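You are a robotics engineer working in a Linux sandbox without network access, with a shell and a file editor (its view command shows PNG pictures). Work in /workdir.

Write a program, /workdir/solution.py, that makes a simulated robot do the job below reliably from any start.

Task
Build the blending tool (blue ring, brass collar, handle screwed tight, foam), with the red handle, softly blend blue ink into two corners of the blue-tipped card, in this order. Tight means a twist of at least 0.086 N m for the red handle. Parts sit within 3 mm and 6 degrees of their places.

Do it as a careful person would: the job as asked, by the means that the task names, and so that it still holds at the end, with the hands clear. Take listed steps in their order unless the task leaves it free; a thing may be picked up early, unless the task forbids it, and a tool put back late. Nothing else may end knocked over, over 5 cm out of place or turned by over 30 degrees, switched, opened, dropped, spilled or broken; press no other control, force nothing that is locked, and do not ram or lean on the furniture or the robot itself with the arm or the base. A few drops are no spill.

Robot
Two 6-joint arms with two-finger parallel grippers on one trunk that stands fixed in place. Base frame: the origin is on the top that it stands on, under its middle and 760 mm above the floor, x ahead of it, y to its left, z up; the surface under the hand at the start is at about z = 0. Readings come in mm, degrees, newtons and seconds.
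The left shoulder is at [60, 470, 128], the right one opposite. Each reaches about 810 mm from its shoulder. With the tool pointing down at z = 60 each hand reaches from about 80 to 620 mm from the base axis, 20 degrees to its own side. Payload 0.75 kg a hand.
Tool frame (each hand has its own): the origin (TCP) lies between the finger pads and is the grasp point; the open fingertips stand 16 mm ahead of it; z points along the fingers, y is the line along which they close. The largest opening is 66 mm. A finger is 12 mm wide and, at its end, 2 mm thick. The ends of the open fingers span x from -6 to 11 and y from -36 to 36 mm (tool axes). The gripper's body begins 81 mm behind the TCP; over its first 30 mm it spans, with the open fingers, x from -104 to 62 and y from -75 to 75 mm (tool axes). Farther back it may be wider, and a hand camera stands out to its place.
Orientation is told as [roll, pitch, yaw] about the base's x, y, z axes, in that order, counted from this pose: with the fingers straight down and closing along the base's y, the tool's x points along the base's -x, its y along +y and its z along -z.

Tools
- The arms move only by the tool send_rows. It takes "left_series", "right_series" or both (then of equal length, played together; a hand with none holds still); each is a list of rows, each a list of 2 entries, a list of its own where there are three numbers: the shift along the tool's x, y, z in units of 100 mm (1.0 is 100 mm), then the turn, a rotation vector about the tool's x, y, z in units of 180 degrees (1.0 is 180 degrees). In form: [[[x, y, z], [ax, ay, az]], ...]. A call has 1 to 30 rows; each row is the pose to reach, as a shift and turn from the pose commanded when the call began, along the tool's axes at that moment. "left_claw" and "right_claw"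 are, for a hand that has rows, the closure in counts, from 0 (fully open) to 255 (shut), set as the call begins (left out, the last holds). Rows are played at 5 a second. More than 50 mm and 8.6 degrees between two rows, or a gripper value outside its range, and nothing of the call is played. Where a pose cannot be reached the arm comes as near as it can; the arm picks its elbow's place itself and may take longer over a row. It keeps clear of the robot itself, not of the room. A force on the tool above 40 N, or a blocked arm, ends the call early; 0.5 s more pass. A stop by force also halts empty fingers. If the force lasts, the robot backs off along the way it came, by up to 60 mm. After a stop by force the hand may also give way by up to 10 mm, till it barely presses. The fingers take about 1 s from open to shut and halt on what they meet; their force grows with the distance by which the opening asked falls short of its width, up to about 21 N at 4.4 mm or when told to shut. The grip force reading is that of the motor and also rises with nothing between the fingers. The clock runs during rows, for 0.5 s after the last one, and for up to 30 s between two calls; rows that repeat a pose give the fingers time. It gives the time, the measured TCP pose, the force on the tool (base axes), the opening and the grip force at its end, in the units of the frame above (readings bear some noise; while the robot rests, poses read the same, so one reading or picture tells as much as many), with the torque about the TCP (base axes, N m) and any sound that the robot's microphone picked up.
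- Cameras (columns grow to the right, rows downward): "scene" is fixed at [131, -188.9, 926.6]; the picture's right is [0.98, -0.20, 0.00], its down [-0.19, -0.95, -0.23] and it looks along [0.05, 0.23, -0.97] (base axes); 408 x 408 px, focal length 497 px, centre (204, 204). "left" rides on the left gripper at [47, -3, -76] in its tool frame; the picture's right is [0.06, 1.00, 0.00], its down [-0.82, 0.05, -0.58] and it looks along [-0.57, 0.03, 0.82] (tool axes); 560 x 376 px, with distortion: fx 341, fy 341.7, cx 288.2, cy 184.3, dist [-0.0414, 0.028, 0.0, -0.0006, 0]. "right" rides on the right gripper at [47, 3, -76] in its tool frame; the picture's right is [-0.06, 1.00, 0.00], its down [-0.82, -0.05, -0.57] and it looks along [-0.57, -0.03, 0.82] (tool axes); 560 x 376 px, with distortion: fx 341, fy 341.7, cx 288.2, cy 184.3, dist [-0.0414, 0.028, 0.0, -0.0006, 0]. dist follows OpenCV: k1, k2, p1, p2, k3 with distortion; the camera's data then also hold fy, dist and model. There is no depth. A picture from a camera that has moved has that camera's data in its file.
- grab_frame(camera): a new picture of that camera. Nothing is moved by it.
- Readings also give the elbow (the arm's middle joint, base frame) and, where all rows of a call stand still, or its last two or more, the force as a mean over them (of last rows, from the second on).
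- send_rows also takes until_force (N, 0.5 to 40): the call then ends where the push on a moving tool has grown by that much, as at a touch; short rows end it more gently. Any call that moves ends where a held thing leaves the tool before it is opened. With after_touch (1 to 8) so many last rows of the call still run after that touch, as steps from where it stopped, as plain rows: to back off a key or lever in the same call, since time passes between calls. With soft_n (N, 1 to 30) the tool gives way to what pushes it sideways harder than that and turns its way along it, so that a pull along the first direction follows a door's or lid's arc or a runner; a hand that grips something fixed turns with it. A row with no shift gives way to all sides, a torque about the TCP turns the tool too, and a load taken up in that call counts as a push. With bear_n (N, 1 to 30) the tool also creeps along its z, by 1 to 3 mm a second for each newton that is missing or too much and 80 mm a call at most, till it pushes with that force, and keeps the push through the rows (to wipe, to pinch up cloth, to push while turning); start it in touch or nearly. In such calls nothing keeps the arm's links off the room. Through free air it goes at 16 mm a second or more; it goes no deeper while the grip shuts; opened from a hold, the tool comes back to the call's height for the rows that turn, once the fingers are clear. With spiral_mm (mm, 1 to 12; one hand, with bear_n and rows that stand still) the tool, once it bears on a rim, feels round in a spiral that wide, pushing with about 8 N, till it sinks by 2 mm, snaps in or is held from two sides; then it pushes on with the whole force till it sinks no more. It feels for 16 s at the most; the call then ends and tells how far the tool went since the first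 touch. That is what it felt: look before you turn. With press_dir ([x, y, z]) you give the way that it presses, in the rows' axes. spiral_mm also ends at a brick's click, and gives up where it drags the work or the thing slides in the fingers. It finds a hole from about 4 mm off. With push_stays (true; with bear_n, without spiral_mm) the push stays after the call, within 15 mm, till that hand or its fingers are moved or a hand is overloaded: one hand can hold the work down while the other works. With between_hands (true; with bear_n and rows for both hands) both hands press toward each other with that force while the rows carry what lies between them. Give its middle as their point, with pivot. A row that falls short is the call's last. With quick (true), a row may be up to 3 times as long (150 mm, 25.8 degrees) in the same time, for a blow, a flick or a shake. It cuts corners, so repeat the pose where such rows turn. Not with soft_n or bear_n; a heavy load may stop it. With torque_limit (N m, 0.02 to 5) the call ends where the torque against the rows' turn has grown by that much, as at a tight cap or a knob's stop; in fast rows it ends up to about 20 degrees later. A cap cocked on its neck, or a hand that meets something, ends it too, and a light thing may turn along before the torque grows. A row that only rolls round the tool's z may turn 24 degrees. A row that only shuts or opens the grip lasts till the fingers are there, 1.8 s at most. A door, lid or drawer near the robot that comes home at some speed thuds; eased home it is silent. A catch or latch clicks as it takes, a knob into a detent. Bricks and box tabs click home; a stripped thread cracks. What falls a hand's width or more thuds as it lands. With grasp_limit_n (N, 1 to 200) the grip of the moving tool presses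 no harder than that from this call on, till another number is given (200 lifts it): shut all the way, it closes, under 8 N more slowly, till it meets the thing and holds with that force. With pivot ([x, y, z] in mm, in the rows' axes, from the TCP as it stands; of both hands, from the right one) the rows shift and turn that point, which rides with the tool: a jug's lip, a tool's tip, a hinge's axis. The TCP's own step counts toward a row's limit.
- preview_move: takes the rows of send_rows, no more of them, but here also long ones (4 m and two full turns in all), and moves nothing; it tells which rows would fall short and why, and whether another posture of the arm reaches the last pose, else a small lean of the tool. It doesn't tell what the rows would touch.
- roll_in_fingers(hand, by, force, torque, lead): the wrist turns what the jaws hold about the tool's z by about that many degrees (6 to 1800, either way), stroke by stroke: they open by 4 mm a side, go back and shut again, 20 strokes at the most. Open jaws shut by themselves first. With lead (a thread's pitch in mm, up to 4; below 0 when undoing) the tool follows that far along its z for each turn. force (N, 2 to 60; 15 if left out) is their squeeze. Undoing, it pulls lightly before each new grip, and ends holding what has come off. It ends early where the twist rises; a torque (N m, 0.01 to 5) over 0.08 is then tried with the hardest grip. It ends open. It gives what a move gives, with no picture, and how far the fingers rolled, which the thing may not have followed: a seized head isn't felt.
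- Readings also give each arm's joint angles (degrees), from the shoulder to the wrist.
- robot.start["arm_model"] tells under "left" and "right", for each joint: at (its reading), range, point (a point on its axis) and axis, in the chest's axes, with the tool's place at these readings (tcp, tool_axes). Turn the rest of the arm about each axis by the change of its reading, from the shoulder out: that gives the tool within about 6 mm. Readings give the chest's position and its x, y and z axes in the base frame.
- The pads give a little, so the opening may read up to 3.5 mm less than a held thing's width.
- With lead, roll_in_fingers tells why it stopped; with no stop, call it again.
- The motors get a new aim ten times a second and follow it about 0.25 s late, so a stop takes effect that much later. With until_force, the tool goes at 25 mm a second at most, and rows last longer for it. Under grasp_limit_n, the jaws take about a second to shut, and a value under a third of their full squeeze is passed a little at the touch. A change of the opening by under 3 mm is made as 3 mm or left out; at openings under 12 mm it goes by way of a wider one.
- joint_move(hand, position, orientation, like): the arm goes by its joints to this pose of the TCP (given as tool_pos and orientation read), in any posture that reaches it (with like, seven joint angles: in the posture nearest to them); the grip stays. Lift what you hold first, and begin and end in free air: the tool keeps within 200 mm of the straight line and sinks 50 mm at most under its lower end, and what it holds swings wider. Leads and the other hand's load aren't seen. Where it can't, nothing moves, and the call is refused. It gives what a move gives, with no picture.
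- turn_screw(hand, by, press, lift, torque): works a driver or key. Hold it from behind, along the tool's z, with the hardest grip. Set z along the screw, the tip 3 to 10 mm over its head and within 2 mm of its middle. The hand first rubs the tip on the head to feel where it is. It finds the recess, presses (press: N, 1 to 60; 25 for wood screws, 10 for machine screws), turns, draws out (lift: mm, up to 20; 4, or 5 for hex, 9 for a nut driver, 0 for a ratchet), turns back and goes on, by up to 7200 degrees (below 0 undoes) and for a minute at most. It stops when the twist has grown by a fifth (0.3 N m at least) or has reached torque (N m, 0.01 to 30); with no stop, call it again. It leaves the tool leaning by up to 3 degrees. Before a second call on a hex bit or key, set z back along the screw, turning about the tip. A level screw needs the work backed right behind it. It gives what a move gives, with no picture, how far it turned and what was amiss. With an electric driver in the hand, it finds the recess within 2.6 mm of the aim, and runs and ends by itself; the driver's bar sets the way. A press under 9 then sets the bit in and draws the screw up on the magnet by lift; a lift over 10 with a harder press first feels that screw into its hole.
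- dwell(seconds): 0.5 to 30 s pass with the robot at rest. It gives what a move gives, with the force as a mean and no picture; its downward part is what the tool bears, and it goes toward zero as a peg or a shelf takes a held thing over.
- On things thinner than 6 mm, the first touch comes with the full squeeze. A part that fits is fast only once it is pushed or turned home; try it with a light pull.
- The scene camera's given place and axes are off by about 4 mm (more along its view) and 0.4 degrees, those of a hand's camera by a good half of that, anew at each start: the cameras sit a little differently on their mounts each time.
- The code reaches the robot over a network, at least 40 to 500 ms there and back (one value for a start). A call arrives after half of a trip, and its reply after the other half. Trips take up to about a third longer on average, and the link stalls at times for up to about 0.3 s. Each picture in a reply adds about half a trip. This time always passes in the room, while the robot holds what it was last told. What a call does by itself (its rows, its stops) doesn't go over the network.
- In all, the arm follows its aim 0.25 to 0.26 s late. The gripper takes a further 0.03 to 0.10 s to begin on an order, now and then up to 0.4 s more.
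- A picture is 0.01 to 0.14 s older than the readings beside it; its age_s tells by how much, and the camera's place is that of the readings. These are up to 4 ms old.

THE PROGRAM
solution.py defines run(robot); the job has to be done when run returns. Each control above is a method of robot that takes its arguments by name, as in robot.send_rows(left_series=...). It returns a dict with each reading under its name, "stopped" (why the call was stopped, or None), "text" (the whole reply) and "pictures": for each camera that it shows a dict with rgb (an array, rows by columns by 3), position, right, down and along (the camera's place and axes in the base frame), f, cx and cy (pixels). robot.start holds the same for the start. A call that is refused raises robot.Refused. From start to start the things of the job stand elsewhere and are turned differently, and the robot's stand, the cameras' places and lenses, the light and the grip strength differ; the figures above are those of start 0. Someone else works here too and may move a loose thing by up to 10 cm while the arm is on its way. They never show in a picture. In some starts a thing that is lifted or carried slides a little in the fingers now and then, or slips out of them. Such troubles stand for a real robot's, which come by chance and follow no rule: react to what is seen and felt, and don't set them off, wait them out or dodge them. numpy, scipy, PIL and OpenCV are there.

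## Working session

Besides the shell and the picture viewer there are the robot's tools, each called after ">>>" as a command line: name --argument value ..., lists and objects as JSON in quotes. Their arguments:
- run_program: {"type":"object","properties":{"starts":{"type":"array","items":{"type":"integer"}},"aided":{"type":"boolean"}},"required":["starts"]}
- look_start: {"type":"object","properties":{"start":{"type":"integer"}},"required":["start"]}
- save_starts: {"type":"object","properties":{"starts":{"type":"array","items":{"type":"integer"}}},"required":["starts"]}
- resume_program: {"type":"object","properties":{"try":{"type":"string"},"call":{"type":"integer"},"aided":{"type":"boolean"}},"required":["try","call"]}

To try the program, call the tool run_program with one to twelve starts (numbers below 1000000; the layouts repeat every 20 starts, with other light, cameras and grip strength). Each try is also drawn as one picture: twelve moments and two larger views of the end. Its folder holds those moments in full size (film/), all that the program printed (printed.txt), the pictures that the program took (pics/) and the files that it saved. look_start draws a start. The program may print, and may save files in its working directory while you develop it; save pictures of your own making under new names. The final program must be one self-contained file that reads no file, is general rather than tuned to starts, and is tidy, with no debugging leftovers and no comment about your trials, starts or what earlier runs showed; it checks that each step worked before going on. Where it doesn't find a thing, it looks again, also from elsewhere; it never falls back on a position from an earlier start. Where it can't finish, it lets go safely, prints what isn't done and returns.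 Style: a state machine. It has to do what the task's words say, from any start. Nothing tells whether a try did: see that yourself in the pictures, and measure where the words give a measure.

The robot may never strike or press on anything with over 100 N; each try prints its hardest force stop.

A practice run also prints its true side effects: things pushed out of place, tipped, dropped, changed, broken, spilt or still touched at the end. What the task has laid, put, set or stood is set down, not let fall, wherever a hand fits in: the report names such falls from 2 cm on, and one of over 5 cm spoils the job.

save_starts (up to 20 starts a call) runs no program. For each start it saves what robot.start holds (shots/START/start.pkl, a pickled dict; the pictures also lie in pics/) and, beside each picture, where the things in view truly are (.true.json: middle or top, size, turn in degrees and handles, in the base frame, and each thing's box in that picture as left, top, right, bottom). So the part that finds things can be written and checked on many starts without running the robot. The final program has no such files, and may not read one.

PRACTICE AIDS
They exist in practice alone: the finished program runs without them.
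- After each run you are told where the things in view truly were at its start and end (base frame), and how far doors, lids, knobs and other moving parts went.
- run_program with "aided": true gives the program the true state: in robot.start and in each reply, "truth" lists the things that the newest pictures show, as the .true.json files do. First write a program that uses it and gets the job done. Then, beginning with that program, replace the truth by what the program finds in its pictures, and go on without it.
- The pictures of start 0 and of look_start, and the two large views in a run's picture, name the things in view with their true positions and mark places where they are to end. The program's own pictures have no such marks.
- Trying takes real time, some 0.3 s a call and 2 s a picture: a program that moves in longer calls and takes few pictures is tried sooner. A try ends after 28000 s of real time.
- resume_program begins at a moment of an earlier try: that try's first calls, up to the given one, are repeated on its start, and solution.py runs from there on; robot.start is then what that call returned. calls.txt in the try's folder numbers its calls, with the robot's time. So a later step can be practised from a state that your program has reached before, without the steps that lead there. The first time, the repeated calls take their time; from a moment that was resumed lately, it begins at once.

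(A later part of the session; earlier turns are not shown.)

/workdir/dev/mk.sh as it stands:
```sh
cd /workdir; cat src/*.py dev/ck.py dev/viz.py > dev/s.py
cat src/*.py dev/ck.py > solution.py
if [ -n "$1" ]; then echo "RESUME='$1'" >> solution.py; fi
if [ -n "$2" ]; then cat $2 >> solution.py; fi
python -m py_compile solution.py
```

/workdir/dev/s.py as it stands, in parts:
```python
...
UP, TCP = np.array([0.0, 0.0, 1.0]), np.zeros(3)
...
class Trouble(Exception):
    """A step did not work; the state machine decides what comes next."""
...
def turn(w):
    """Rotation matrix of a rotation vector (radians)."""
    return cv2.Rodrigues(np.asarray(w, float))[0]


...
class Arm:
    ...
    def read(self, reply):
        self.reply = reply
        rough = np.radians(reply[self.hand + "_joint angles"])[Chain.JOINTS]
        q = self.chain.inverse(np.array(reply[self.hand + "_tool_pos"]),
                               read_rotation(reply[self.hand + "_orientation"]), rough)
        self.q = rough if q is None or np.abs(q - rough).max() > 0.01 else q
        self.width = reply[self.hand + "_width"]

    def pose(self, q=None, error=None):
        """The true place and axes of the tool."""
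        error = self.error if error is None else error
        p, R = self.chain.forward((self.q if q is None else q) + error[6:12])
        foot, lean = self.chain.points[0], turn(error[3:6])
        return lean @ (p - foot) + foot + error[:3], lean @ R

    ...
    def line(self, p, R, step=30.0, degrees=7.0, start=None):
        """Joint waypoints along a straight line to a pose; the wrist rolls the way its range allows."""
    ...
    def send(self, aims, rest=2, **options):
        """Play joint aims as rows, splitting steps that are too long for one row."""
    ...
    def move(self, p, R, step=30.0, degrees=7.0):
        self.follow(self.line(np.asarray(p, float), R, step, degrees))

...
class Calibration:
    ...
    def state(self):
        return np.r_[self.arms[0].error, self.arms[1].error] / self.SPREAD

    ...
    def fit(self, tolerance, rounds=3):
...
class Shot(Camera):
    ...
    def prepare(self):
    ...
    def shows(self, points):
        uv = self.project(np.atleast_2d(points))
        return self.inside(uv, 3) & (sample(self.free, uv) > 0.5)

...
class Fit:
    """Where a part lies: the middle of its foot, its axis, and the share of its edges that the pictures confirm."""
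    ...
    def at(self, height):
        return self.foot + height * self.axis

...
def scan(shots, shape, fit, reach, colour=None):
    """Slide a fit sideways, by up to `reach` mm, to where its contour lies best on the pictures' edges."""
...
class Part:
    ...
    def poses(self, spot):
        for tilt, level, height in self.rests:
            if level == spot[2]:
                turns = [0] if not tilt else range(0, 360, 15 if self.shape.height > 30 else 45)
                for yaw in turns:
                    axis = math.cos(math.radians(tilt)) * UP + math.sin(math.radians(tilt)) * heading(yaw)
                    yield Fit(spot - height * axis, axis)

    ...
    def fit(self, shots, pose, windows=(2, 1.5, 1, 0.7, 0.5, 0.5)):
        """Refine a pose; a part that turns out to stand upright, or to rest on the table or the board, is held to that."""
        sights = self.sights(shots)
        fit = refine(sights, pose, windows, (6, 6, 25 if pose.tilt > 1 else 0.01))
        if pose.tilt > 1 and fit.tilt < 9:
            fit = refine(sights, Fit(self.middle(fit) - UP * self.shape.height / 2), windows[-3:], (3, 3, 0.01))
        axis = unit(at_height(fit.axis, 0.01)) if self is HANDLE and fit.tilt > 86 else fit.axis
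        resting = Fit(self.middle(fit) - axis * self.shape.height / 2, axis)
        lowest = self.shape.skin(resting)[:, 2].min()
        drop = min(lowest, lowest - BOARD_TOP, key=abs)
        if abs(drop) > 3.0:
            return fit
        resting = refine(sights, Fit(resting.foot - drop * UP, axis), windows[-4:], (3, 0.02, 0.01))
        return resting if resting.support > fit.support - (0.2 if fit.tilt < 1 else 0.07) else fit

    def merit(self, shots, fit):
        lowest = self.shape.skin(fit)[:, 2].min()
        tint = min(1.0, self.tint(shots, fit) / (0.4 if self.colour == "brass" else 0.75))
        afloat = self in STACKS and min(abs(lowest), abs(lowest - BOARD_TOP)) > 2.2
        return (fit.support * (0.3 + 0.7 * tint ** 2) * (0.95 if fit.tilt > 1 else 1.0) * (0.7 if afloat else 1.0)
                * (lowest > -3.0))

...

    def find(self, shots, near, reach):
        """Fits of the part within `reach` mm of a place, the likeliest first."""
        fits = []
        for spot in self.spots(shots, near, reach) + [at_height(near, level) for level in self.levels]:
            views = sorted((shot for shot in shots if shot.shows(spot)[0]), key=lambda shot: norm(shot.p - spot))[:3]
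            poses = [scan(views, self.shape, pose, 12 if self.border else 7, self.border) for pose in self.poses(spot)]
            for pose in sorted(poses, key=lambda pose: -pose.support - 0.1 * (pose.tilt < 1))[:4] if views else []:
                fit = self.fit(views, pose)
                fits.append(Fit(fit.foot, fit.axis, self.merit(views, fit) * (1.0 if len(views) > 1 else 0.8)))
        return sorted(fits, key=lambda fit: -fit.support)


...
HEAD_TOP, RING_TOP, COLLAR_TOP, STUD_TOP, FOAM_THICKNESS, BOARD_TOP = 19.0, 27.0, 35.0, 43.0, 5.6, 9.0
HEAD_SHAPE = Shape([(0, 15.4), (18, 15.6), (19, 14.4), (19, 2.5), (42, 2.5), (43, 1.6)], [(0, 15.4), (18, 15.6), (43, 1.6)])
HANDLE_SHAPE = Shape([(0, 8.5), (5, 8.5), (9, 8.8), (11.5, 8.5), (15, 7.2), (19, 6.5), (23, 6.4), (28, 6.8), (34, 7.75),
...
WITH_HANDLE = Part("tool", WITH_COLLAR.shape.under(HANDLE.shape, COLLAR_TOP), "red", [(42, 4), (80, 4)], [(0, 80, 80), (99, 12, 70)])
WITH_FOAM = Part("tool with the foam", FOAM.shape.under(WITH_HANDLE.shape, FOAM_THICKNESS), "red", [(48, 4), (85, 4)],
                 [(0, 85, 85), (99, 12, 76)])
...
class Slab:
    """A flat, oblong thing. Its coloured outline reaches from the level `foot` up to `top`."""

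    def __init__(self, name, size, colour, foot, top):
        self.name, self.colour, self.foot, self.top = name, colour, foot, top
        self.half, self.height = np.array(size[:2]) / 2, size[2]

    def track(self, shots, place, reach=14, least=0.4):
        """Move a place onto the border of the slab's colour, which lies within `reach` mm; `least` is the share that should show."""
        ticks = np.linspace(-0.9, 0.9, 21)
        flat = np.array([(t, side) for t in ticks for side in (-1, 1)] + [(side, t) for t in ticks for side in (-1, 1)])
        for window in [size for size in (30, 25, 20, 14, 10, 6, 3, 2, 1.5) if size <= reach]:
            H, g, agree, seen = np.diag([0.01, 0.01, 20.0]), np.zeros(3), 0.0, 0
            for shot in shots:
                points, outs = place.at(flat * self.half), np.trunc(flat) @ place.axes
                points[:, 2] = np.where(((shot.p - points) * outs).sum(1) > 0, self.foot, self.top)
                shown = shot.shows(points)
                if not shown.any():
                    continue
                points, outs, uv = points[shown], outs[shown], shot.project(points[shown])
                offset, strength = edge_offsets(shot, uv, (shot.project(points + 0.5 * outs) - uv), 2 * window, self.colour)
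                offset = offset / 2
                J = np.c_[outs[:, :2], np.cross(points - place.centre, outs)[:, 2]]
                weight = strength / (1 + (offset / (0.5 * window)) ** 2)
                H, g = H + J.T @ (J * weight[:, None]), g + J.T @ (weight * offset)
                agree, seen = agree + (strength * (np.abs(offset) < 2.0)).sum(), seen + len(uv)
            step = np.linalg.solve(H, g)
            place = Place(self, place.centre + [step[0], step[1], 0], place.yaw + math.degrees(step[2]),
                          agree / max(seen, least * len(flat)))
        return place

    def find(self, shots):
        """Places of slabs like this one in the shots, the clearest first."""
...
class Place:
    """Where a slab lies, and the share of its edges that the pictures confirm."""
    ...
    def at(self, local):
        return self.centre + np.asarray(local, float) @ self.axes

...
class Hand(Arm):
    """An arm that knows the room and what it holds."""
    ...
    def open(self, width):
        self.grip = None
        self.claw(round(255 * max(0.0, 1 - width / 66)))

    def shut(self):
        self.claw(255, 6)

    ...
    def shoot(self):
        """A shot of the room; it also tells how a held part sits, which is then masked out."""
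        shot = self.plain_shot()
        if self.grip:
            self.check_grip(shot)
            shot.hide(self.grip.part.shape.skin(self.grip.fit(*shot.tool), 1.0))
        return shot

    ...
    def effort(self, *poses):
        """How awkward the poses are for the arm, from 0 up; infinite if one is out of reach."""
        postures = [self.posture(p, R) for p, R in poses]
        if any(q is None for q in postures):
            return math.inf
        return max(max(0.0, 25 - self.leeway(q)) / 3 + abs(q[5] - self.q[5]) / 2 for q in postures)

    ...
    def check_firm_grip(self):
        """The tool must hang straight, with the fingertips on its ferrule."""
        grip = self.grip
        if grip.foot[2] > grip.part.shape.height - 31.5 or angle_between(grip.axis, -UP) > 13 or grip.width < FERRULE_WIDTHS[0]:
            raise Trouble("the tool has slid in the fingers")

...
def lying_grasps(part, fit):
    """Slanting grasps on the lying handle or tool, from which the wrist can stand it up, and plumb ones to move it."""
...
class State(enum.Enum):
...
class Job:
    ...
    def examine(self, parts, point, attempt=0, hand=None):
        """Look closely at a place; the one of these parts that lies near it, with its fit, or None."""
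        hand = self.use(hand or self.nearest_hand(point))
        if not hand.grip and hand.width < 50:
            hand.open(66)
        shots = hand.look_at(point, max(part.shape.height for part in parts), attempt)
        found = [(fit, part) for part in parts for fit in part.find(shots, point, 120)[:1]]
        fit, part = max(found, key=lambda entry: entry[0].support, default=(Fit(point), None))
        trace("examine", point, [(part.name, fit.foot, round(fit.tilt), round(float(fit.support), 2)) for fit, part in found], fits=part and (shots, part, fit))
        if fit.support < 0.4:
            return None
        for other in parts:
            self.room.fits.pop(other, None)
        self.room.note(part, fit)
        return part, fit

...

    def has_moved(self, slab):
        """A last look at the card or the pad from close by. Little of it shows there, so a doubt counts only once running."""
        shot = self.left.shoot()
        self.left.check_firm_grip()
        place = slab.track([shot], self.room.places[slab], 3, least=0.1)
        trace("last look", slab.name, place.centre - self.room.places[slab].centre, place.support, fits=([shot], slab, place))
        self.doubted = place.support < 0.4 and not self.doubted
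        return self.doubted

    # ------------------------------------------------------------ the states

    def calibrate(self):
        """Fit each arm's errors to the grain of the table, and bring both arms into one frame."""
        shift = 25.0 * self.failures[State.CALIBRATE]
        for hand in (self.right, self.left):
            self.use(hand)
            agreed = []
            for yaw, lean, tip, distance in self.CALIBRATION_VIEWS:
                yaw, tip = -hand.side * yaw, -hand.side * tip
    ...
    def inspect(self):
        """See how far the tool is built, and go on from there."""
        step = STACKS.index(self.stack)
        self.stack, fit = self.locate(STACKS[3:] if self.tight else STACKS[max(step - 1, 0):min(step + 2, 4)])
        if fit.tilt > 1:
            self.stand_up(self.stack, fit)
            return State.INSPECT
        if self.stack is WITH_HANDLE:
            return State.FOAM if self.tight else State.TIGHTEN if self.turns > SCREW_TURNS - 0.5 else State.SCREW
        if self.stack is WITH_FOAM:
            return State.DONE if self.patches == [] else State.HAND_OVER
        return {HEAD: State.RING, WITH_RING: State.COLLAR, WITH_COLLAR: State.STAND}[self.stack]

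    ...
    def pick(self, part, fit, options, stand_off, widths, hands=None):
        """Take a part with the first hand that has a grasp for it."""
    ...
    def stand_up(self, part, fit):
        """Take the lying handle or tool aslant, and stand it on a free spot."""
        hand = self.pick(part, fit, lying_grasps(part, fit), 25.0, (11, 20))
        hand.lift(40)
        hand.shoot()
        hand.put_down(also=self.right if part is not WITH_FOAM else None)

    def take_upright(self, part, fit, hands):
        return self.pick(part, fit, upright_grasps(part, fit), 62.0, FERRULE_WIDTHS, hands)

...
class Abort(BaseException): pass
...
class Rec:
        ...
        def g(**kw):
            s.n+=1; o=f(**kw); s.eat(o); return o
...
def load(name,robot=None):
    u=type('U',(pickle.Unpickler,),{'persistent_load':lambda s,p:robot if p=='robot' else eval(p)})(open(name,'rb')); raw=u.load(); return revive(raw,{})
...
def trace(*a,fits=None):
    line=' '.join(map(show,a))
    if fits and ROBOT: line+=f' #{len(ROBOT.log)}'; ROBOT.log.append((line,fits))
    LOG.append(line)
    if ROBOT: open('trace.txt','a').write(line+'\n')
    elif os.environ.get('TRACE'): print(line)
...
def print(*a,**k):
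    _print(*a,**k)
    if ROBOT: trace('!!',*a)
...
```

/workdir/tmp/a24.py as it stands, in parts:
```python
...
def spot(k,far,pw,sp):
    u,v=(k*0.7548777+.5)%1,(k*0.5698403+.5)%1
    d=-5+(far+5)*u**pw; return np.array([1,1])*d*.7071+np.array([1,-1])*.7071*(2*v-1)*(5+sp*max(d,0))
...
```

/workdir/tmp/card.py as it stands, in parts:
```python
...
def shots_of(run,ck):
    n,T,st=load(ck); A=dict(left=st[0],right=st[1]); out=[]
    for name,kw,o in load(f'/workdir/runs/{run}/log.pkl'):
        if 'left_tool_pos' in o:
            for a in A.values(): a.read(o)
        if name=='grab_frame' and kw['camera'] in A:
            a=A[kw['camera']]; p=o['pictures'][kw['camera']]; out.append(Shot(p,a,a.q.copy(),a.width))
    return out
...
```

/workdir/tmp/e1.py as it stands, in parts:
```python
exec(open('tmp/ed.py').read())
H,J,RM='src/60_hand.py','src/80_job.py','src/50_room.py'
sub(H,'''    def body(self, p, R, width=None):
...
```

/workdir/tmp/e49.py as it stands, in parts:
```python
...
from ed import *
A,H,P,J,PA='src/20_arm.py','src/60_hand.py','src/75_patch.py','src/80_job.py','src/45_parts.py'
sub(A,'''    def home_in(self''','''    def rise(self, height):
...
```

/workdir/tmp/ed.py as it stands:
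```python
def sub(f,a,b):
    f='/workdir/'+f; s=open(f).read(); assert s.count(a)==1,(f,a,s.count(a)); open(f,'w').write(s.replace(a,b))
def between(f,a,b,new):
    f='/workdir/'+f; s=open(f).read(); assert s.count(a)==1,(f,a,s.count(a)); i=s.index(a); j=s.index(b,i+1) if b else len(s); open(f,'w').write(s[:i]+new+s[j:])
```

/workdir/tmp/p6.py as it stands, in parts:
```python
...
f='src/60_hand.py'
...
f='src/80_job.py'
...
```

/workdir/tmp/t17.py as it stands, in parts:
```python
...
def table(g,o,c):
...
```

View /workdir/tmp/v.png

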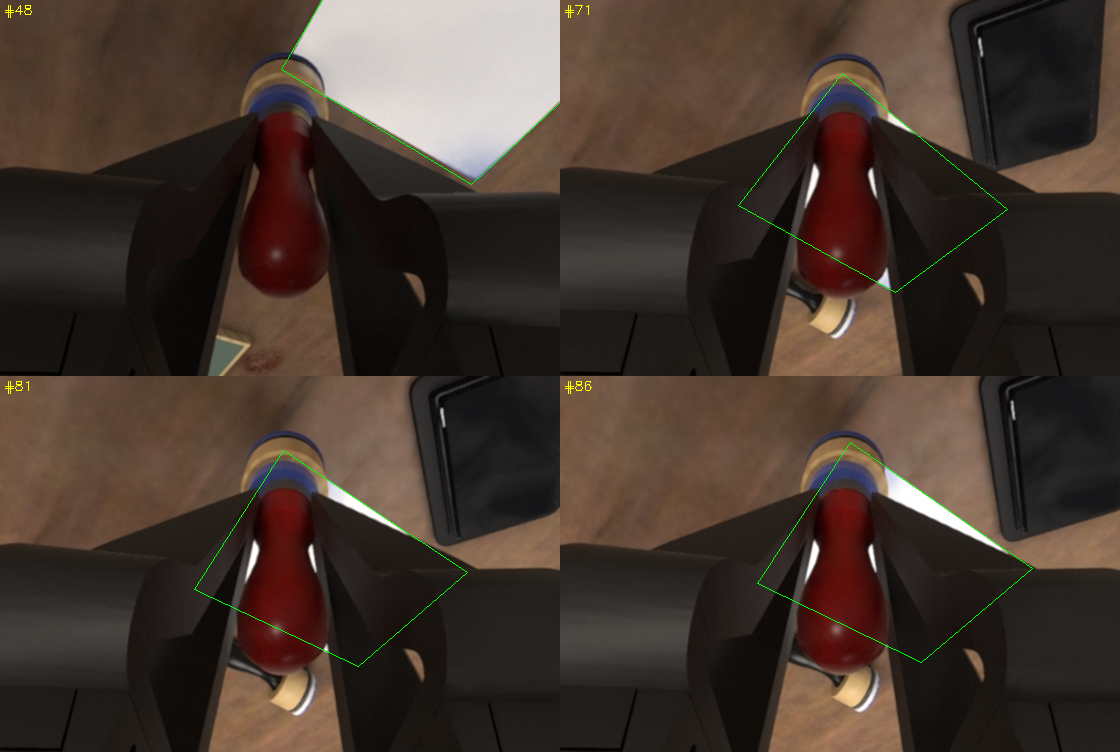

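```bash
cd /workdir && python - <<'EOF'
exec(open('tmp/ed.py').read())
J,RM='src/80_job.py','src/50_room.py'
between(J,'''    def has_moved(self, slab):''','''    # ------------------------------------------------------------ the states
''','''    def has_moved(self, slab):
        """A last look at the card or the pad from close by. Little of it shows there, so a doubt counts only once running."""
        shot, place = self.left.shoot(), self.room.places[slab]
        self.left.check_firm_grip()
        in_view = shot.shows(place.at(slab.OUTLINE * slab.half)).mean() > 0.12
        trace("last look", slab.name, in_view, slab.track([shot], place, 3, least=0.12).support, fits=([shot], slab, place))
        self.doubted = in_view and not self.doubted and slab.track([shot], place, 3, least=0.12).support < 0.4
        return self.doubted

''')
sub(RM,'''reaches from the level `foot` up to `top`."""
''','''reaches from the level `foot` up to `top`."""
    OUTLINE = np.array([(t, side)[::order] for order in (1, -1) for t in np.linspace(-0.9, 0.9, 21) for side in (-1, 1)])
''')
sub(RM,'''        ticks = np.linspace(-0.9, 0.9, 21)
        flat = np.array([(t, side) for t in ticks for side in (-1, 1)] + [(side, t) for t in ticks for side in (-1, 1)])
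''','')
sub(RM,'place.at(flat * self.half), np.trunc(flat) @ place.axes','place.at(self.OUTLINE * self.half), np.trunc(self.OUTLINE) @ place.axes')
sub(RM,'least * len(flat)','least * len(self.OUTLINE)')
EOF
cat > tmp/x_drop.py <<'EOF'
LIMIT_T,LIMIT_F=3000,9
JOB=None; TODO=None
_mark=mark
def mark(job):
    global JOB,TODO
    JOB=job
    if TODO is None: TODO=[State.TIGHTEN,State.INK] if int(job.robot.T['wooden head']['centre'][0])<240 else [State.FOAM,State.BLEND]
    _mark(job)
    if not TODO and job.state in(State.INK,State.BLEND) and job.left.grip and job.visits[State.HAND_OVER]>1: raise Abort()
_travel=Hand.travel
def travel(s,p,R):
    _travel(s,p,R)
    if s.grip and TODO and JOB.state is TODO[0]:
        TODO.pop(0); g,s.grip=s.grip,None; trace('DROP',JOB.state.name,g.fit(*s.pose()).foot)
        path=s.line(s.pose()[0]+R@[25,10,0],R@turn([0,0.15,0]),step=9)
        s.send(path,0,**{s.hand+'_claw':140}); s.shut(); s.grip=g
        raise Trouble('the held thing left the tool (test)')
Hand.travel=travel
EOF
sh dev/mk.sh "" tmp/x_drop.py && python - <<'EOF'
import sys; sys.path.insert(0,'/workdir/dev')
from s import *
L=load('/workdir/runs/058_start106/log.pkl')
for k in (43,48,71,81,86):
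    line,(shots,slab,place)=L[k]; s=shots[0]; s.prepare()
    print(k,s.shows(place.at(slab.OUTLINE*slab.half)).mean(),slab.track([s],place,3,least=.12).support, slab.track([s],Place(slab,place.centre+[20,15,0],place.yaw),3,least=.12).support)
EOF
```

```text
43 0.40476190476190477 0.7352941 0.036723673
48 0.30952380952380953 0.84615386 0.030303031
71 0.16666666666666666 0.05715848 0.0
81 0.19047619047619047 0.125 0.0
86 0.25 0.2857143 0.027777778
```

```bash
cd /workdir && sed -i 's/\.mean() > 0\.12$/.mean() > 0.2/; s/least=0\.12/least=0.2/g' src/80_job.py && grep -n "in_view" src/80_job.py && sh dev/mk.sh "" tmp/x_drop.py
```

```text
201:        in_view = shot.shows(place.at(slab.OUTLINE * slab.half)).mean() > 0.2
202:        trace("last look", slab.name, in_view, slab.track([shot], place, 3, least=0.2).support, fits=([shot], slab, place))
203:        self.doubted = in_view and not self.doubted and slab.track([shot], place, 3, least=0.2).support < 0.4
```

>>> run_program --starts '[112,106]' --aided true

```text
start 112: the program ran to its end; ended at 944 s after 539 calls; force stops 0; side effects: none; picture: runs/059_start112/film.png
truly, at the start (base frame, mm): wooden head middle [193.0, -101.0, 22.0], turned -11.0 degrees; blue ring middle [173.0, -162.0, 4.0], turned -86.0 degrees; brass collar middle [349.0, -220.0, 4.0], turned -150.0 degrees; fresh foam disc middle [278.0, -174.0, 12.0], turned -90.0 degrees; red handle middle [297.0, -99.0, 9.0], turned -62.0 degrees; white card with a blue corner middle [289.0, 127.0, 1.0], its own corners [[220.0, 181.0, 0.0], [219.0, 73.0, 0.0], [359.0, 72.0, 0.0], [359.0, 180.0, 0.0]], 100% lying open; blending tool for blue ink middle [303.0, 44.0, 13.0], turned -84.0 degrees; blue foam pad middle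 [342.0, 49.0, 19.0], turned -84.0 degrees; heat tool switch middle [355.0, -436.0, 55.0], turned to -12.0 degrees (shut -12.0, open 12.0); craft heat tool middle [296.0, -435.0, 25.0], turned -90.0 degrees; black ink pad lid middle [504.0, -15.0, 12.0], turned -106.0 degrees; rubber roller middle [335.0, -320.0, 16.0], turned to 1.8 degrees (shut 0.0, open 360.0); black ink pad middle [504.0, -15.0, 8.0], turned -106.0 degrees; blending parts board middle [252.0, -200.0, 9.0], turned 90.0 degrees; embosser lever middle [268.0, -640.0, 115.0], turned to -0.0 degrees (shut 0.0, open 33.0); teal ink pad lid middle [500.0, 110.0, 12.0], turned -87.0 degrees
truly, at the end (base frame, mm): wooden head middle [181.0, 299.0, 47.0], turned -56.0 degrees; blue ring middle [181.0, 298.0, 48.0], turned 130.0 degrees; brass collar middle [181.0, 298.0, 56.0], turned -143.0 degrees; fresh foam disc middle [181.0, 299.0, 22.0], turned -73.0 degrees; red handle middle [181.0, 299.0, 88.0], turned -53.0 degrees; white card with a blue corner middle [289.0, 127.0, 1.0], its own corners [[220.0, 181.0, 0.0], [219.0, 73.0, 0.0], [359.0, 72.0, 0.0], [359.0, 180.0, 0.0]], 100% lying open; blue ink pad middle [266.0, 332.0, 8.0], turned -88.0 degrees; blank white card middle [275.0, 475.0, 1.0], its own corners [[202.0, 525.0, 0.0], [208.0, 417.0, 0.0], [348.0, 425.0, 0.0], [342.0, 533.0, 0.0]], 100% lying open; embosser lever middle [268.0, -640.0, 115.0], turned to -0.0 degrees (shut 0.0, open 33.0); heat tool switch middle [355.0, -436.0, 55.0], turned to -12.0 degrees (shut -12.0, open 12.0); craft heat tool middle [296.0, -435.0, 25.0], turned -90.0 degrees; blending tool for blue ink middle [303.0, 44.0, 13.0], turned -84.0 degrees; blue foam pad middle [342.0, 49.0, 19.0], turned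 -84.0 degrees; embosser die middle [310.0, -640.0, 23.0], slid to -0.0 (shut 0.0, open 8.0); seal embosser middle [287.0, -640.0, 43.0], turned -90.0 degrees; rubber roller middle [335.0, -320.0, 16.0], turned to 1.8 degrees (shut 0.0, open 360.0)
truly, parts that move: heat tool switch turns from -12 (shut) to 12 (open) degrees: -12 at the start, -12 to -12 on the way, -12 at the end; rubber roller turns from 0 (shut) to 360 (open) degrees: 1.8 at the start, 1.8 to 1.8 on the way, 1.8 at the end; embosser lever turns from 0 (shut) to 33 (open) degrees: -0 at the start, -0 to -0 on the way, -0 at the end; embosser die slides from 0 (shut) to 8 (open) mm: -0 at the start, -0 to -0 on the way, -0 at the end
Trouble with tightening the handle: the held thing left the tool (test)
The handle is tight: its twist rose by 0.19 N m.
Trouble with the foam: the tool has slid in the fingers
Trouble with the foam: the tool has slid in the fingers
Trouble with inking the foam: the held thing left the tool (test)

start 106: the program ran to its end; ended at 3054 s after 1078 calls; force stops 0; side effects: none; picture: runs/059_start106/film.png
truly, at the start (base frame, mm): wooden head middle [251.0, -59.0, 22.0], turned 91.0 degrees; blue ring middle [189.0, -64.0, 4.0], turned -79.0 degrees; brass collar middle [300.0, -62.0, 4.0], turned 48.0 degrees; fresh foam disc middle [278.0, -124.0, 12.0], turned -90.0 degrees; red handle middle [363.0, -155.0, 9.0], turned 8.0 degrees; white card with a blue corner middle [289.0, 177.0, 1.0], its own corners [[220.0, 231.0, 0.0], [219.0, 123.0, 0.0], [359.0, 122.0, 0.0], [359.0, 230.0, 0.0]], 100% lying open; blending tool for blue ink middle [303.0, 94.0, 13.0], turned -84.0 degrees; blue foam pad middle [342.0, 99.0, 19.0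], turned -84.0 degrees; heat tool switch middle [355.0, -386.0, 55.0], turned to -12.0 degrees (shut -12.0, open 12.0); blending parts board middle [252.0, -150.0, 9.0], turned 90.0 degrees; craft heat tool middle [296.0, -385.0, 25.0], turned -90.0 degrees; rubber roller middle [335.0, -270.0, 16.0], turned to 1.8 degrees (shut 0.0, open 360.0); black ink pad lid middle [504.0, 35.0, 12.0], turned -106.0 degrees; black ink pad middle [504.0, 35.0, 8.0], turned -106.0 degrees; rubber stamp middle [505.0, -100.0, 12.0], turned -76.0 degrees; craft heat tool cord middle [521.0, -447.0, 8.0]
truly, at the end (base frame, mm): wooden head middle [276.0, -124.0, 37.0], turned -65.0 degrees; blue ring middle [276.0, -125.0, 38.0], turned 57.0 degrees; brass collar middle [275.0, -124.0, 46.0], turned -40.0 degrees; fresh foam disc middle [278.0, -124.0, 12.0], turned -90.0 degrees; red handle middle [276.0, -124.0, 78.0], turned -162.0 degrees; white card with a blue corner middle [289.0, 177.0, 1.0], its own corners [[220.0, 231.0, 0.0], [219.0, 123.0, 0.0], [359.0, 122.0, 0.0], [359.0, 230.0, 0.0]], 100% lying open; ink roller middle [267.0, -270.0, 7.0], turned -90.0 degrees; blending parts board middle [252.0, -150.0, 9.0], turned 90.0 degrees; rubber roller middle [335.0, -270.0, 16.0], turned to 1.8 degrees (shut 0.0, open 360.0); heat tool switch middle [355.0, -386.0, 55.0], turned to -12.0 degrees (shut -12.0, open 12.0); craft heat tool middle [296.0, -385.0, 25.0], turned -90.0 degrees; blank white card middle [275.0, 525.0, 1.0], its own corners [[203.0, 575.0, 0.0], [208.0, 467.0, 0.0], [348.0, 475.0, 0.0], [342.0, 583.0, 0.0]], 100% lying open; blue ink pad lid middle [362.0, 376.0, 7.0], turned -35.0 degrees; blue ink pad middle [304.0, 295.0, 8.0], turned -30.0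 degrees; red ink pad lid middle [500.0, 405.0, 12.0], turned -79.0 degrees; flower stamp middle [505.0, -270.0, 12.0], turned -80.0 degrees
truly, parts that move: heat tool switch turns from -12 (shut) to 12 (open) degrees: -12 at the start, -12 to -12 on the way, -12 at the end; rubber roller turns from 0 (shut) to 360 (open) degrees: 1.8 at the start, 1.8 to 1.8 on the way, 1.8 at the end; mister trigger turns from 0 (shut) to 22 (open) degrees: -0 at the start, -0 to -0 on the way, -0 at the end; embosser die slides from 0 (shut) to 8 (open) mm: -0 at the start, -0 to -0 on the way, -0 at the end
The handle is tight: its twist rose by 0.13 N m.
Trouble with the foam: the held thing left the tool (test)
Trouble with checking the tool: the tool is not to be found
Trouble with checking the tool: the tool is not to be found
Trouble with checking the tool: the tool is not to be found
Trouble with checking the tool: the tool is not to be found
Trouble with checking the tool: the tool is not to be found
```

```bash
cd /workdir; sed -n '/DROP/,$p' runs/059_start106/trace.txt | cut -c1-260 | head -24; echo; sed -n '/DROP/,$p' runs/059_start112/trace.txt | grep -v "^\[" | cut -c1-300
```

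```text
DROP FOAM [ 279.86 -126.4    55.97]
!! Trouble with the foam: the held thing left the tool (test)
== INSPECT call 401 t740 p64 head[276,-124,37]t0y-65 ring[276,-125,38]t0y57 llar[275,-124,46]t0y-40 ndle[276,-124,78]t0y-162 disc[278,-124,12]t180y-90
examine [ 281.6  -152.71   45.5 ] [('tool', ([ 277.66, -125.75,   -0.  ]), 0, 0.4), ('tool with the foam', ([ 276.88, -126.49,    0.  ]), 0, 0.46)] #32
examine [ 276.88 -126.49   48.3 ] [('tool', ([ 278.44, -124.16,    0.  ]), 0, 0.39), ('tool with the foam', ([ 277.38, -126.51,    0.  ]), 0, 0.46)] #33
examine [ 277.38 -126.51   48.3 ] [('tool', ([ 278.74, -127.81,   -0.  ]), 0, 0.46), ('tool with the foam', ([ 278.22, -126.23,   -0.  ]), 0, 0.45)] #34
examine [ 277.16 -126.91   48.3 ] [('tool', ([ 277.83, -124.38,    0.  ]), 0, 0.39), ('tool with the foam', ([ 277.71, -125.85,   -0.  ]), 0, 0.47)] #35
examine [ 277.71 -125.85   48.3 ] [('tool', ([ 279.11, -128.1 ,    0.  ]), 0, 0.43), ('tool with the foam', ([ 277.76, -126.44,    0.  ]), 0, 0.46)] #36
examine [ 277.76 -126.44   48.3 ] [('tool', ([ 277.92, -126.94,    0.  ]), 0, 0.4), ('tool with the foam', ([ 277.54, -127.42,    0.  ]), 0, 0.48)] #37
examine [ 280.55 -126.61   45.5 ] [('tool', ([ 279.28, -125.09,    0.  ]), 0, 0.41), ('tool with the foam', ([ 277.44, -127.08,    0.  ]), 0, 0.45)] #38
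examine [ 277.44 -127.08   48.3 ] [('tool', ([ 277.82, -123.75,    0.  ]), 0, 0.41), ('tool with the foam', ([ 277.59, -125.78,    0.  ]), 0, 0.48)] #39
examine [ 277.59 -125.78   48.3 ] [('tool', ([ 278.81, -124.8 ,    0.  ]), 0, 0.42), ('tool with the foam', ([ 277.53, -126.18,    0.  ]), 0, 0.47)] #40
examine [ 277.03 -127.27   54.5 ] [('tool', ([ 274.11, -126.47,    0.  ]), 0, 0.39), ('tool with the foam', ([ 277.17, -125.57,    0.  ]), 0, 0.5)] #41
examine [ 277.17 -125.57   48.3 ] [('tool', ([ 274.12, -127.15,    0.  ]), 0, 0.43), ('tool with the foam', ([ 276.89, -126.62,    0.  ]), 0, 0.5)] #42
examine [ 276.89 -126.62   48.3 ] [('tool', ([ 274.86, -127.61,    0.  ]), 0, 0.42), ('tool with the foam', ([ 276.92, -126.23,    0.  ]), 0, 0.52)] #43
examine [ 277.21 -127.41   48.3 ] [('tool', ([ 275.12, -126.23,    0.  ]), 0, 0.41), ('tool with the foam', ([ 277.32, -126.27,    0.  ]), 0, 0.49)] #44
examine [ 277.32 -126.27   48.3 ] [('tool', ([ 279.6 , -125.13,    0.  ]), 0, 0.42), ('tool with the foam', ([ 277.58, -126.96,    0.  ]), 0, 0.48)] #45
examine [ 277.58 -126.96   48.3 ] [('tool', ([ 275.68, -127.41,    0.  ]), 0, 0.41), ('tool with the foam', ([ 277.07, -126.65,    0.  ]), 0, 0.48)] #46
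examine [ 276.73 -131.99   54.5 ] [('tool', ([ 279.11, -127.94,    0.  ]), 0, 0.42), ('tool with the foam', ([ 277.27, -127.06,    0.  ]), 0, 0.47)] #47
examine [ 277.27 -127.06   48.3 ] [('tool', ([ 275.01, -127.43,    0.  ]), 0, 0.41), ('tool with the foam', ([ 277.05, -126.1 ,    0.  ]), 0, 0.5)] #48
examine [ 277.05 -126.1    48.3 ] [('tool', ([ 279.04, -128.03,    0.  ]), 0, 0.44), ('tool with the foam', ([ 277.59, -127.05,    0.  ]), 0, 0.49)] #49
examine [ 277.04 -130.43   53.83] [('tool', ([ 279.34, -127.88,    0.  ]), 0, 0.42), ('tool with the foam', ([ 277.1 , -126.96,    0.  ]), 0, 0.46)] #50
examine [ 277.1  -126.96   48.3 ] [('tool', ([ 275.32, -127.53,    0.  ]), 0, 0.43), ('tool with the foam', ([ 276.89, -126.94,    0.  ]), 0, 0.48)] #51
examine [ 276.89 -126.94   48.3 ] [('tool', ([ 279.24, -127.99,    0.  ]), 0, 0.44), ('tool with the foam', ([ 277.4, -126.9,    0. ]), 0, 0.47)] #52

DROP TIGHTEN [291.21  -7.41 130.05]
SOUND 282 heard: thud
!! Trouble with tightening the handle: the held thing left the tool (test)
== INSPECT call 286 t503 p55 head[299,-5,22]t0y-143 ring[298,-5,23]t0y43 llar[298,-5,31]t0y131 ndle[299,-5,63]t0y-55 disc[278,-174,12]t180y-90
examine [277.93 -54.61  45.5 ] [('head with the collar', ([282.7, -49.6,   0. ]), 0, 0.01), ('tool', ([292.48,  -2.43,  -0.  ]), 0, 0.77)] #26
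examine [292.48  -2.43  45.5 ] [('head with the collar', ([292.43,  -2.39,   0.  ]), 0, 0.18), ('tool', ([292.53,  -2.46,   0.  ]), 0, 0.79)] #27
== TIGHTEN call 296 t523 p59 head[299,-5,22]t0y-143 ring[298,-5,23]t0y43 llar[298,-5,31]t0y131 ndle[299,-5,63]t0y-55 disc[278,-174,12]t180y-90
examine [292.53  -2.46  45.5 ] [('tool', ([292.76,  -2.47,   0.  ]), 0, 0.78)] #28
grasp tool right (([293.63,  -1.97,  54.  ]), ([ 0.,  0., -1.]), 34)
last look tool [-0.35 -0.16 -0.01] 0.79 #29
homing 0 0.73 0.22
at [ 0.21 -0.68  0.22]
width 16.50
stayed 0.27
grip tool [ 0.85  0.   54.1 ] [-0.  0. -1.] (([ 0.41,  0.16, 54.7 ]), ([-0.,  0., -1.]), 0.67) (([ 0.27,  0.14, 55.01]), ([-0.,  0., -1.]), 0.67) (([-0.06, -0.15, 54.15]), ([ 0.02,  0.01, -1.  ]), 0.71) 16.50 #30
head seen [1.14 0.18 0.87] [ 1.   -0.01  0.01] 0.68 #31
head held [-0.34 -1.12  0.56] 29.80
twist 0.08 16.20 29.80
twist 0.19 16.20 29.80
!! The handle is tight: its twist rose by 0.19 N m.
grip tool [-0.06 -0.15 54.15] [ 0.02  0.01 -1.  ] (([ 2.91, -0.23, 53.89]), ([ 0.02,  0.01, -1.  ]), 0.53) (([ 2.87, -0.22, 56.5 ]), ([ 0.02,  0.01, -1.  ]), 0.53) (([ 3.42, -0.2 , 55.08]), ([-0.01,  0.01, -1.  ]), 0.6) 16.20 #32
put tool -0.05 [ 361.61 -177.39   55.11] [-0.    0.01 -1.  ] tilt 0.00
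grip tool [ 3.42 -0.2  55.08] [-0.01  0.01 -1.  ] (([ 3.59, -0.25, 54.9 ]), ([-0.01,  0.01, -1.  ]), 0.65) (([ 3.62, -0.25, 54.83]), ([-0.01,  0.01, -1.  ]), 0.65) (([ 3.66, -0.31, 54.94]), ([-0.01,  0.01, -1.  ]), 0.66) 16.20 #33
sunk [ 1.33  0.04 -0.54]
== INSPECT call 379 t643 p68 head[367,-182,22]t0y-85 ring[367,-183,23]t0y101 llar[367,-183,31]t0y-172 ndle[367,-182,63]t0y-82 disc[278,-174,12]t180y-90
examine [ 361.31 -180.07   45.13] [('tool', ([ 361.69, -179.77,   -0.01]), 0, 0.76), ('tool with the foam', ([ 361.78, -179.7 ,   -0.  ]), 0, 0.48)] #34
== FOAM call 384 t650 p70 head[367,-182,22]t0y-85 ring[367,-183,23]t0y101 llar[367,-183,31]t0y-172 ndle[367,-182,63]t0y-82 disc[278,-174,12]t180y-90
examine [ 272.66 -171.28   11.8 ] [('foam', ([ 272.5 , -171.69,    9.  ]), 0, 0.9)] #35
grasp tool right (([ 361.69, -178.77,   53.99]), ([ 0.,  0., -1.]), 34)
last look tool [-0.16 -0.1  -0.01] 0.78 #36
homing 0 0.69 0.64
at [-0.59  0.23  0.64]
width 16.50
grip tool [ 2.13  0.   54.51] [-0.01  0.   -1.  ] (([ 3.91,  0.04, 54.42]), ([-0.01,  0.  , -1.  ]), 0.37) (([ 1.98,  0.09, 69.79]), ([-0.01, -0.  , -1.  ]), 0.64) (([ 1.6 ,  0.16, 68.06]), ([ 0.02, -0.  , -1.  ]), 0.7) 13.20 #37
!! Trouble with the foam: the tool has slid in the fingers
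put tool -0.01 [ 360.1  -177.37   68.02] [ 0.   -0.02 -1.  ] tilt 0.00
sunk [0.29 1.01 0.45]
== INSPECT call 418 t710 p74 head[366,-182,22]t0y-84 ring[366,-183,23]t0y102 llar[367,-183,31]t0y-171 ndle[366,-182,63]t0y-81 disc[278,-174,12]t180y-90
examine [ 360.36 -179.     45.95] [('tool', ([ 360.68, -179.6 ,   -0.01]), 0, 0.75), ('tool with the foam', ([ 360.74, -179.6 ,   -0.  ]), 0, 0.47)] #38
== FOAM call 423 t718 p76 head[366,-182,22]t0y-84 ring[366,-183,23]t0y102 llar[367,-183,31]t0y-171 ndle[366,-182,63]t0y-81 disc[278,-174,12]t180y-90
examine [ 272.5  -171.69   11.8 ] [('foam', ([ 272.44, -171.63,    9.  ]), 0, 0.9)] #39
grasp tool right (([ 360.68, -178.6 ,   53.99]), ([ 0.,  0., -1.]), 34)
last look tool [-0.03  0.23 -0.  ] 0.78 #40
homing 0 0.28 -0.88
at [-0.29 -0.34 -0.88]
width 16.50
grip tool [-0.22  0.   52.45] [ 0.  0. -1.] (([-0.09,  0.26, 52.35]), ([ 0.,  0., -1.]), 0.3) (([ 0.09,  0.16, 70.82]), ([ 0., -0., -1.]), 0.64) (([-0.44,  0.29, 69.39]), ([ 0.03, -0.  , -1.  ]), 0.7) 13.50 #41
!! Trouble with the foam: the tool has slid in the fingers
put tool -0.01 [ 360.11 -178.65   69.38] [ 0.   -0.03 -1.  ] tilt 0.00
sunk [ 0.29 -0.2   0.23]
== INSPECT call 457 t778 p80 head[366,-183,22]t0y-84 ring[366,-184,23]t0y102 llar[366,-184,31]t0y-171 ndle[366,-183,63]t0y-81 disc[278,-174,12]t180y-90
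examine [ 360.31 -180.21   45.73] [('tool', ([ 360.36, -180.4 ,   -0.01]), 0, 0.77), ('tool with the foam', ([ 360.45, -180.37,   -0.  ]), 0, 0.47)] #42
== FOAM call 462 t786 p82 head[366,-183,22]t0y-84 ring[366,-184,23]t0y102 llar[366,-184,31]t0y-171 ndle[366,-183,63]t0y-81 disc[278,-174,12]t180y-90
examine [ 272.44 -171.63   11.8 ] [('foam', ([ 272.63, -171.63,    9.  ]), 0, 0.9)] #43
grasp tool right (([ 360.36, -179.4 ,   53.99]), ([ 0.,  0., -1.]), 34)
last look tool [ 0.11 -0.3   0.  ] 0.78 #44
homing 0 0.36 -0.77
at [-0.33 -0.38 -0.77]
width 16.50
grip tool [ 1.34  0.   53.13] [-0.01  0.   -1.  ] (([ 1.31,  0.1 , 53.67]), ([-0.01,  0.  , -1.  ]), 0.56) (([ 1.  ,  0.08, 54.37]), ([-0.01,  0.  , -1.  ]), 0.59) (([ 0.7 , -0.36, 53.89]), ([ 0.  ,  0.01, -1.  ]), 0.64) 16.50 #45
foam seen [ 0.05  0.34 -0.  ] 0.88 #46
homing 0 0.56 0.60
grip tool [ 0.7  -0.36 53.89] [ 0.    0.01 -1.  ] (([ 0.89, -0.35, 53.75]), ([ 0.  ,  0.01, -1.  ]), 0.66) (([ 0.91, -0.35, 53.71]), ([ 0.  ,  0.01, -1.  ]), 0.66) (([ 0.99, -0.21, 54.14]), ([-0.  ,  0.01, -1.  ]), 0.67) 16.50 #47
over foam [ 0.17 -0.4   0.6 ] 0.78 0.29
foam touch [-0.02  0.17 -0.09]
put tool with the foam -0.10 [299.66 -19.27  59.35] [-0.01 -0.   -1.  ] tilt 0.00
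grip tool with the foam [ 0.87 -0.4  59.35] [-0.    0.01 -1.  ] (([ 1.02, -0.38, 59.36]), ([-0.  ,  0.01, -1.  ]), 0.72) (([ 1.02, -0.38, 59.36]), ([-0.  ,  0.01, -1.  ]), 0.72) (([ 0.94, -0.25, 59.26]), ([ 0.  ,  0.01, -1.  ]), 0.73) 16.50 #48
sunk [0.6  0.36 0.19]
== INSPECT call 496 t848 p88 head[306,-23,28]t0y-54 ring[306,-23,29]t0y131 llar[307,-23,37]t0y-142 ndle[306,-23,69]t0y-51 disc[306,-22,3]t180y-71
examine [300.67 -19.81  48.48] [('tool', ([300.73, -20.16,  -0.  ]), 0, 0.5), ('tool with the foam', ([300.66, -19.99,   0.  ]), 0, 0.78)] #49
== HAND_OVER call 501 t855 p90 head[306,-23,28]t0y-54 ring[306,-23,29]t0y131 llar[307,-23,37]t0y-142 ndle[306,-23,69]t0y-51 disc[306,-22,3]t180y-71
grasp tool with the foam left (([301.16, -20.86,  59.6 ]), ([ 0.,  0., -1.]), 34)
last look tool with the foam [-0.47 -0.25 -0.  ] 0.69 #50
homing 0 0.93 -0.90
at [ 0.08  1.02 -0.9 ]
width 16.20
grip tool with the foam [-0.15  0.   57.78] [ 0.  0. -1.] (([-0.52, -0.03, 57.88]), ([ 0., -0., -1.]), 0.65) (([-0.54, -0.03, 57.89]), ([ 0., -0., -1.]), 0.65) (([-0.5 ,  0.1 , 58.16]), ([-0., -0., -1.]), 0.67) 16.20 #51
== INK call 512 t882 p92 head[307,-22,42]t2y-55 ring[307,-23,44]t2y130 llar[308,-22,52]t2y-143 ndle[306,-23,84]t2y-52 disc[308,-21,18]t178y-72
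DROP INK [173.97 301.22  77.07]
!! Trouble with inking the foam: the held thing left the tool (test)
== INSPECT call 520 t904 p92 head[181,299,28]t0y-56 ring[181,298,29]t0y129 llar[182,298,37]t0y-144 ndle[181,299,69]t0y-53 disc[181,299,3]t180y-73
examine [167.72 330.38  48.3 ] [('tool', ([174.39, 299.93,  -0.  ]), 0, 0.52), ('tool with the foam', ([174.38, 300.08,   0.01]), 0, 0.71)] #52
examine [174.38 300.08  48.31] [('tool', ([174.44, 299.79,  -0.  ]), 0, 0.52), ('tool with the foam', ([174.72, 299.92,   0.  ]), 0, 0.72)] #53
== HAND_OVER call 529 t924 p96 head[181,299,28]t0y-56 ring[181,298,29]t0y129 llar[182,298,37]t0y-144 ndle[181,299,69]t0y-53 disc[181,299,3]t180y-73
grasp tool with the foam left (([175.22, 300.79,  59.6 ]), ([ 0.,  0., -1.]), 34)
last look tool with the foam [-0.67  0.01 -0.  ] 0.73 #54
homing 0 0.62 0.41
at [-0.16  0.46  0.41]
width 16.20
grip tool with the foam [ 1.48  0.   59.81] [-0. -0. -1.] (([ 0.76, -0.02, 60.06]), ([-0., -0., -1.]), 0.68) (([ 0.87, -0.02, 60.17]), ([-0.,  0., -1.]), 0.68) (([ 0.82, -0.01, 59.79]), ([ 0., -0., -1.]), 0.7) 16.20 #55
== INK call 539 t944 p98 head[181,299,47]t0y-56 ring[181,298,48]t0y130 llar[181,298,56]t0y-143 ndle[181,299,88]t0y-53 disc[181,299,22]t180y-73
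ABORT
```

```bash
cd /workdir && python - <<'EOF'
exec(open('tmp/ed.py').read())
J,P='src/80_job.py','src/45_parts.py'
sub(P,'''is held to that."""''','''is held to that."""''') if False else None
sub(P,'or to rest on the table or the board, is held to that.','or to rest on one of the grounds, is held to that.')
sub(P,'drop = min(lowest, lowest - BOARD_TOP, key=abs)','drop = min(lowest - GROUNDS, key=abs)')
sub(P,'min(abs(lowest), abs(lowest - BOARD_TOP)) > 2.2','np.abs(lowest - GROUNDS).min() > 2.2')
sub(P,'''    def find(self, shots, near, reach):
        """Fits of the part within `reach` mm of a place, the likeliest first."""
        fits = []
''','''    def find(self, shots, near, reach, raised=False):
        """Fits of the part within `reach` mm of a place, the likeliest first; with `raised`, also on top of other things."""
        fits, grounds = [], GROUNDS if raised else GROUNDS[:1]
''')
sub(P,'''            poses = [scan(views, self.shape, pose, 12 if self.border else 7, self.border) for pose in self.poses(spot)]
            for pose in sorted(poses, key=lambda pose: -pose.support - 0.1 * (pose.tilt < 1))[:4] if views else []:
''','''            poses = [scan(views, self.shape, Fit(pose.foot + ground * UP, pose.axis), 12 if self.border else 7, self.border)
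                     for pose in self.poses(spot) for ground in grounds]
            for pose in sorted(poses, key=lambda pose: -pose.support - 0.1 * (pose.tilt < 1))[:3 + len(grounds)] if views else []:
''')
sub(P,'''HEAD_SHAPE =''','''# The levels of the table, of the board, and of the ink pad or the foam on the board.
GROUNDS = np.array([0.0, BOARD_TOP, 14.8])
HEAD_SHAPE =''')
sub(J,'for fit in part.find(shots, point, 120)[:1]]','for fit in part.find(shots, point, 120, attempt > 0)[:1]]')
sub(J,'''        if fit.tilt > 1:
            self.stand_up(self.stack, fit)''','''        if self.stack.colour == "red" and (fit.tilt > 1 or fit.foot[2] > 4):
            self.stand_up(self.stack, fit)''')
sub(J,'''        """Take the lying handle or tool aslant, and stand it on a free spot."""
        hand = self.pick(part, fit, lying_grasps(part, fit), 25.0, (11, 20))
''','''        """Take the handle or tool, aslant if it lies, and stand it on a free spot of the table."""
        if fit.tilt > 1:
            hand = self.pick(part, fit, lying_grasps(part, fit), 25.0, (11, 20))
        else:
            hand = self.take_upright(part, fit, None)
''')
EOF
sh dev/mk.sh && cat > tmp/t24.py <<'EOF'
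import sys; sys.path.insert(0,'/workdir/dev')
from s import *
for run,ks in(('059_start106',(32,33,34,35,41)),('059_start112',(26,27,49,52,53))):
    L=load(f'/workdir/runs/{run}/log.pkl')
    for k in ks:
        line,(shots,part,fit)=L[k]
        for s in shots: s.prepare()
        point=np.array([float(x) for x in line.split('[')[1].split(']')[0].split()])
        for raised in(False,True):
            t=time.time()
            print(run,k,raised,[(p.name,f.foot,round(f.tilt),round(float(f.support),2)) for p in(WITH_HANDLE,WITH_FOAM) for f in p.find(shots,point,120,raised)[:1]],'%.1fs'%(time.time()-t))
EOF
python tmp/t24.py
```

```text
059_start106 32 False [('tool', array([ 277.66, -125.75,   -0.  ]), 0, 0.4), ('tool with the foam', array([ 276.88, -126.49,    0.  ]), 0, 0.46)] 6.6s
059_start106 32 True [('tool', array([ 277.09, -126.85,   14.8 ]), 0, 0.73), ('tool with the foam', array([ 277.04, -126.77,    9.  ]), 0, 0.72)] 14.8s
059_start106 33 False [('tool', array([ 278.44, -124.16,    0.  ]), 0, 0.39), ('tool with the foam', array([ 277.38, -126.51,    0.  ]), 0, 0.46)] 7.0s
059_start106 33 True [('tool', array([ 277.29, -127.  ,   14.8 ]), 0, 0.73), ('tool with the foam', array([ 277.28, -126.95,    9.  ]), 0, 0.72)] 15.3s
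059_start106 34 False [('tool', array([ 278.74, -127.88,    0.  ]), 0, 0.45), ('tool with the foam', array([ 278.22, -126.23,   -0.  ]), 0, 0.45)] 4.9s
059_start106 34 True [('tool', array([ 277.34, -126.9 ,   14.79]), 0, 0.72), ('tool with the foam', array([ 277.42, -126.88,    9.  ]), 0, 0.72)] 11.1s
059_start106 35 False [('tool', array([ 277.85, -124.37,    0.  ]), 0, 0.39), ('tool with the foam', array([ 277.71, -125.86,   -0.  ]), 0, 0.47)] 6.1s
059_start106 35 True [('tool', array([ 277.19, -126.96,   14.79]), 0, 0.71), ('tool with the foam', array([ 277.18, -126.93,    9.  ]), 0, 0.7)] 14.5s
059_start106 41 False [('tool', array([ 274.11, -126.47,    0.  ]), 0, 0.39), ('tool with the foam', array([ 277.18, -125.56,    0.  ]), 0, 0.5)] 6.7s
059_start106 41 True [('tool', array([ 277.24, -126.95,   14.79]), 0, 0.7), ('tool with the foam', array([ 277.21, -126.9 ,    9.  ]), 0, 0.69)] 16.4s
059_start112 26 False [('tool', array([292.48,  -2.43,  -0.  ]), 0, 0.77), ('tool with the foam', array([292.73,  -2.58,  -0.  ]), 0, 0.44)] 5.4s
059_start112 26 True [('tool', array([292.48,  -2.43,  -0.  ]), 0, 0.77), ('tool with the foam', array([292.73,  -2.58,  -0.  ]), 0, 0.44)] 12.7s
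059_start112 27 False [('tool', array([292.53,  -2.46,   0.  ]), 0, 0.79), ('tool with the foam', array([292.53,  -2.8 ,  -0.  ]), 0, 0.49)] 4.8s
059_start112 27 True [('tool', array([292.53,  -2.46,   0.  ]), 0, 0.79), ('tool with the foam', array([292.53,  -2.8 ,  -0.  ]), 0, 0.49)] 10.5s
059_start112 49 False [('tool', array([300.73, -20.16,  -0.  ]), 0, 0.5), ('tool with the foam', array([300.66, -19.99,   0.  ]), 0, 0.78)] 5.3s
059_start112 49 True [('tool', array([300.66, -20.08,   5.82]), 0, 0.55), ('tool with the foam', array([300.66, -19.99,   0.  ]), 0, 0.78)] 12.4s
059_start112 52 False [('tool', array([174.39, 299.93,  -0.  ]), 0, 0.52), ('tool with the foam', array([174.38, 300.08,   0.01]), 0, 0.71)] 4.8s
059_start112 52 True [('tool', array([174.52, 300.63,   8.99]), 0, 0.55), ('tool with the foam', array([174.38, 300.08,   0.01]), 0, 0.71)] 10.8s
059_start112 53 False [('tool', array([174.44, 299.79,  -0.  ]), 0, 0.52), ('tool with the foam', array([174.73, 299.92,   0.  ]), 0, 0.72)] 4.7s
059_start112 53 True [('tool', array([174.26, 300.  ,   8.99]), 0, 0.53), ('tool with the foam', array([174.73, 299.92,   0.  ]), 0, 0.72)] 10.4s
```

```bash
cd /workdir && python - <<'EOF'
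s=open('tmp/x_drop.py').read()
s=s.replace('''        path=s.line(s.pose()[0]+R@[25,10,0],R@turn([0,0.15,0]),step=9)
''','''        if JOB.state is not State.FOAM:
            a=R@turn([0,0.8,0]); b=R@turn([0,-0.8,0])
            R=max((a,b),key=lambda Q:-s.effort((p,Q))); s.move(p,R,step=9)
        path=s.line(s.pose()[0]+R@[5,5,0],R,step=9)
''').replace('LIMIT_T,LIMIT_F=3000,9','LIMIT_T,LIMIT_F=1900,5')
open('tmp/x_drop.py','w').write(s)
EOF
sh dev/mk.sh "" tmp/x_drop.py
```

```text
(no output)
```

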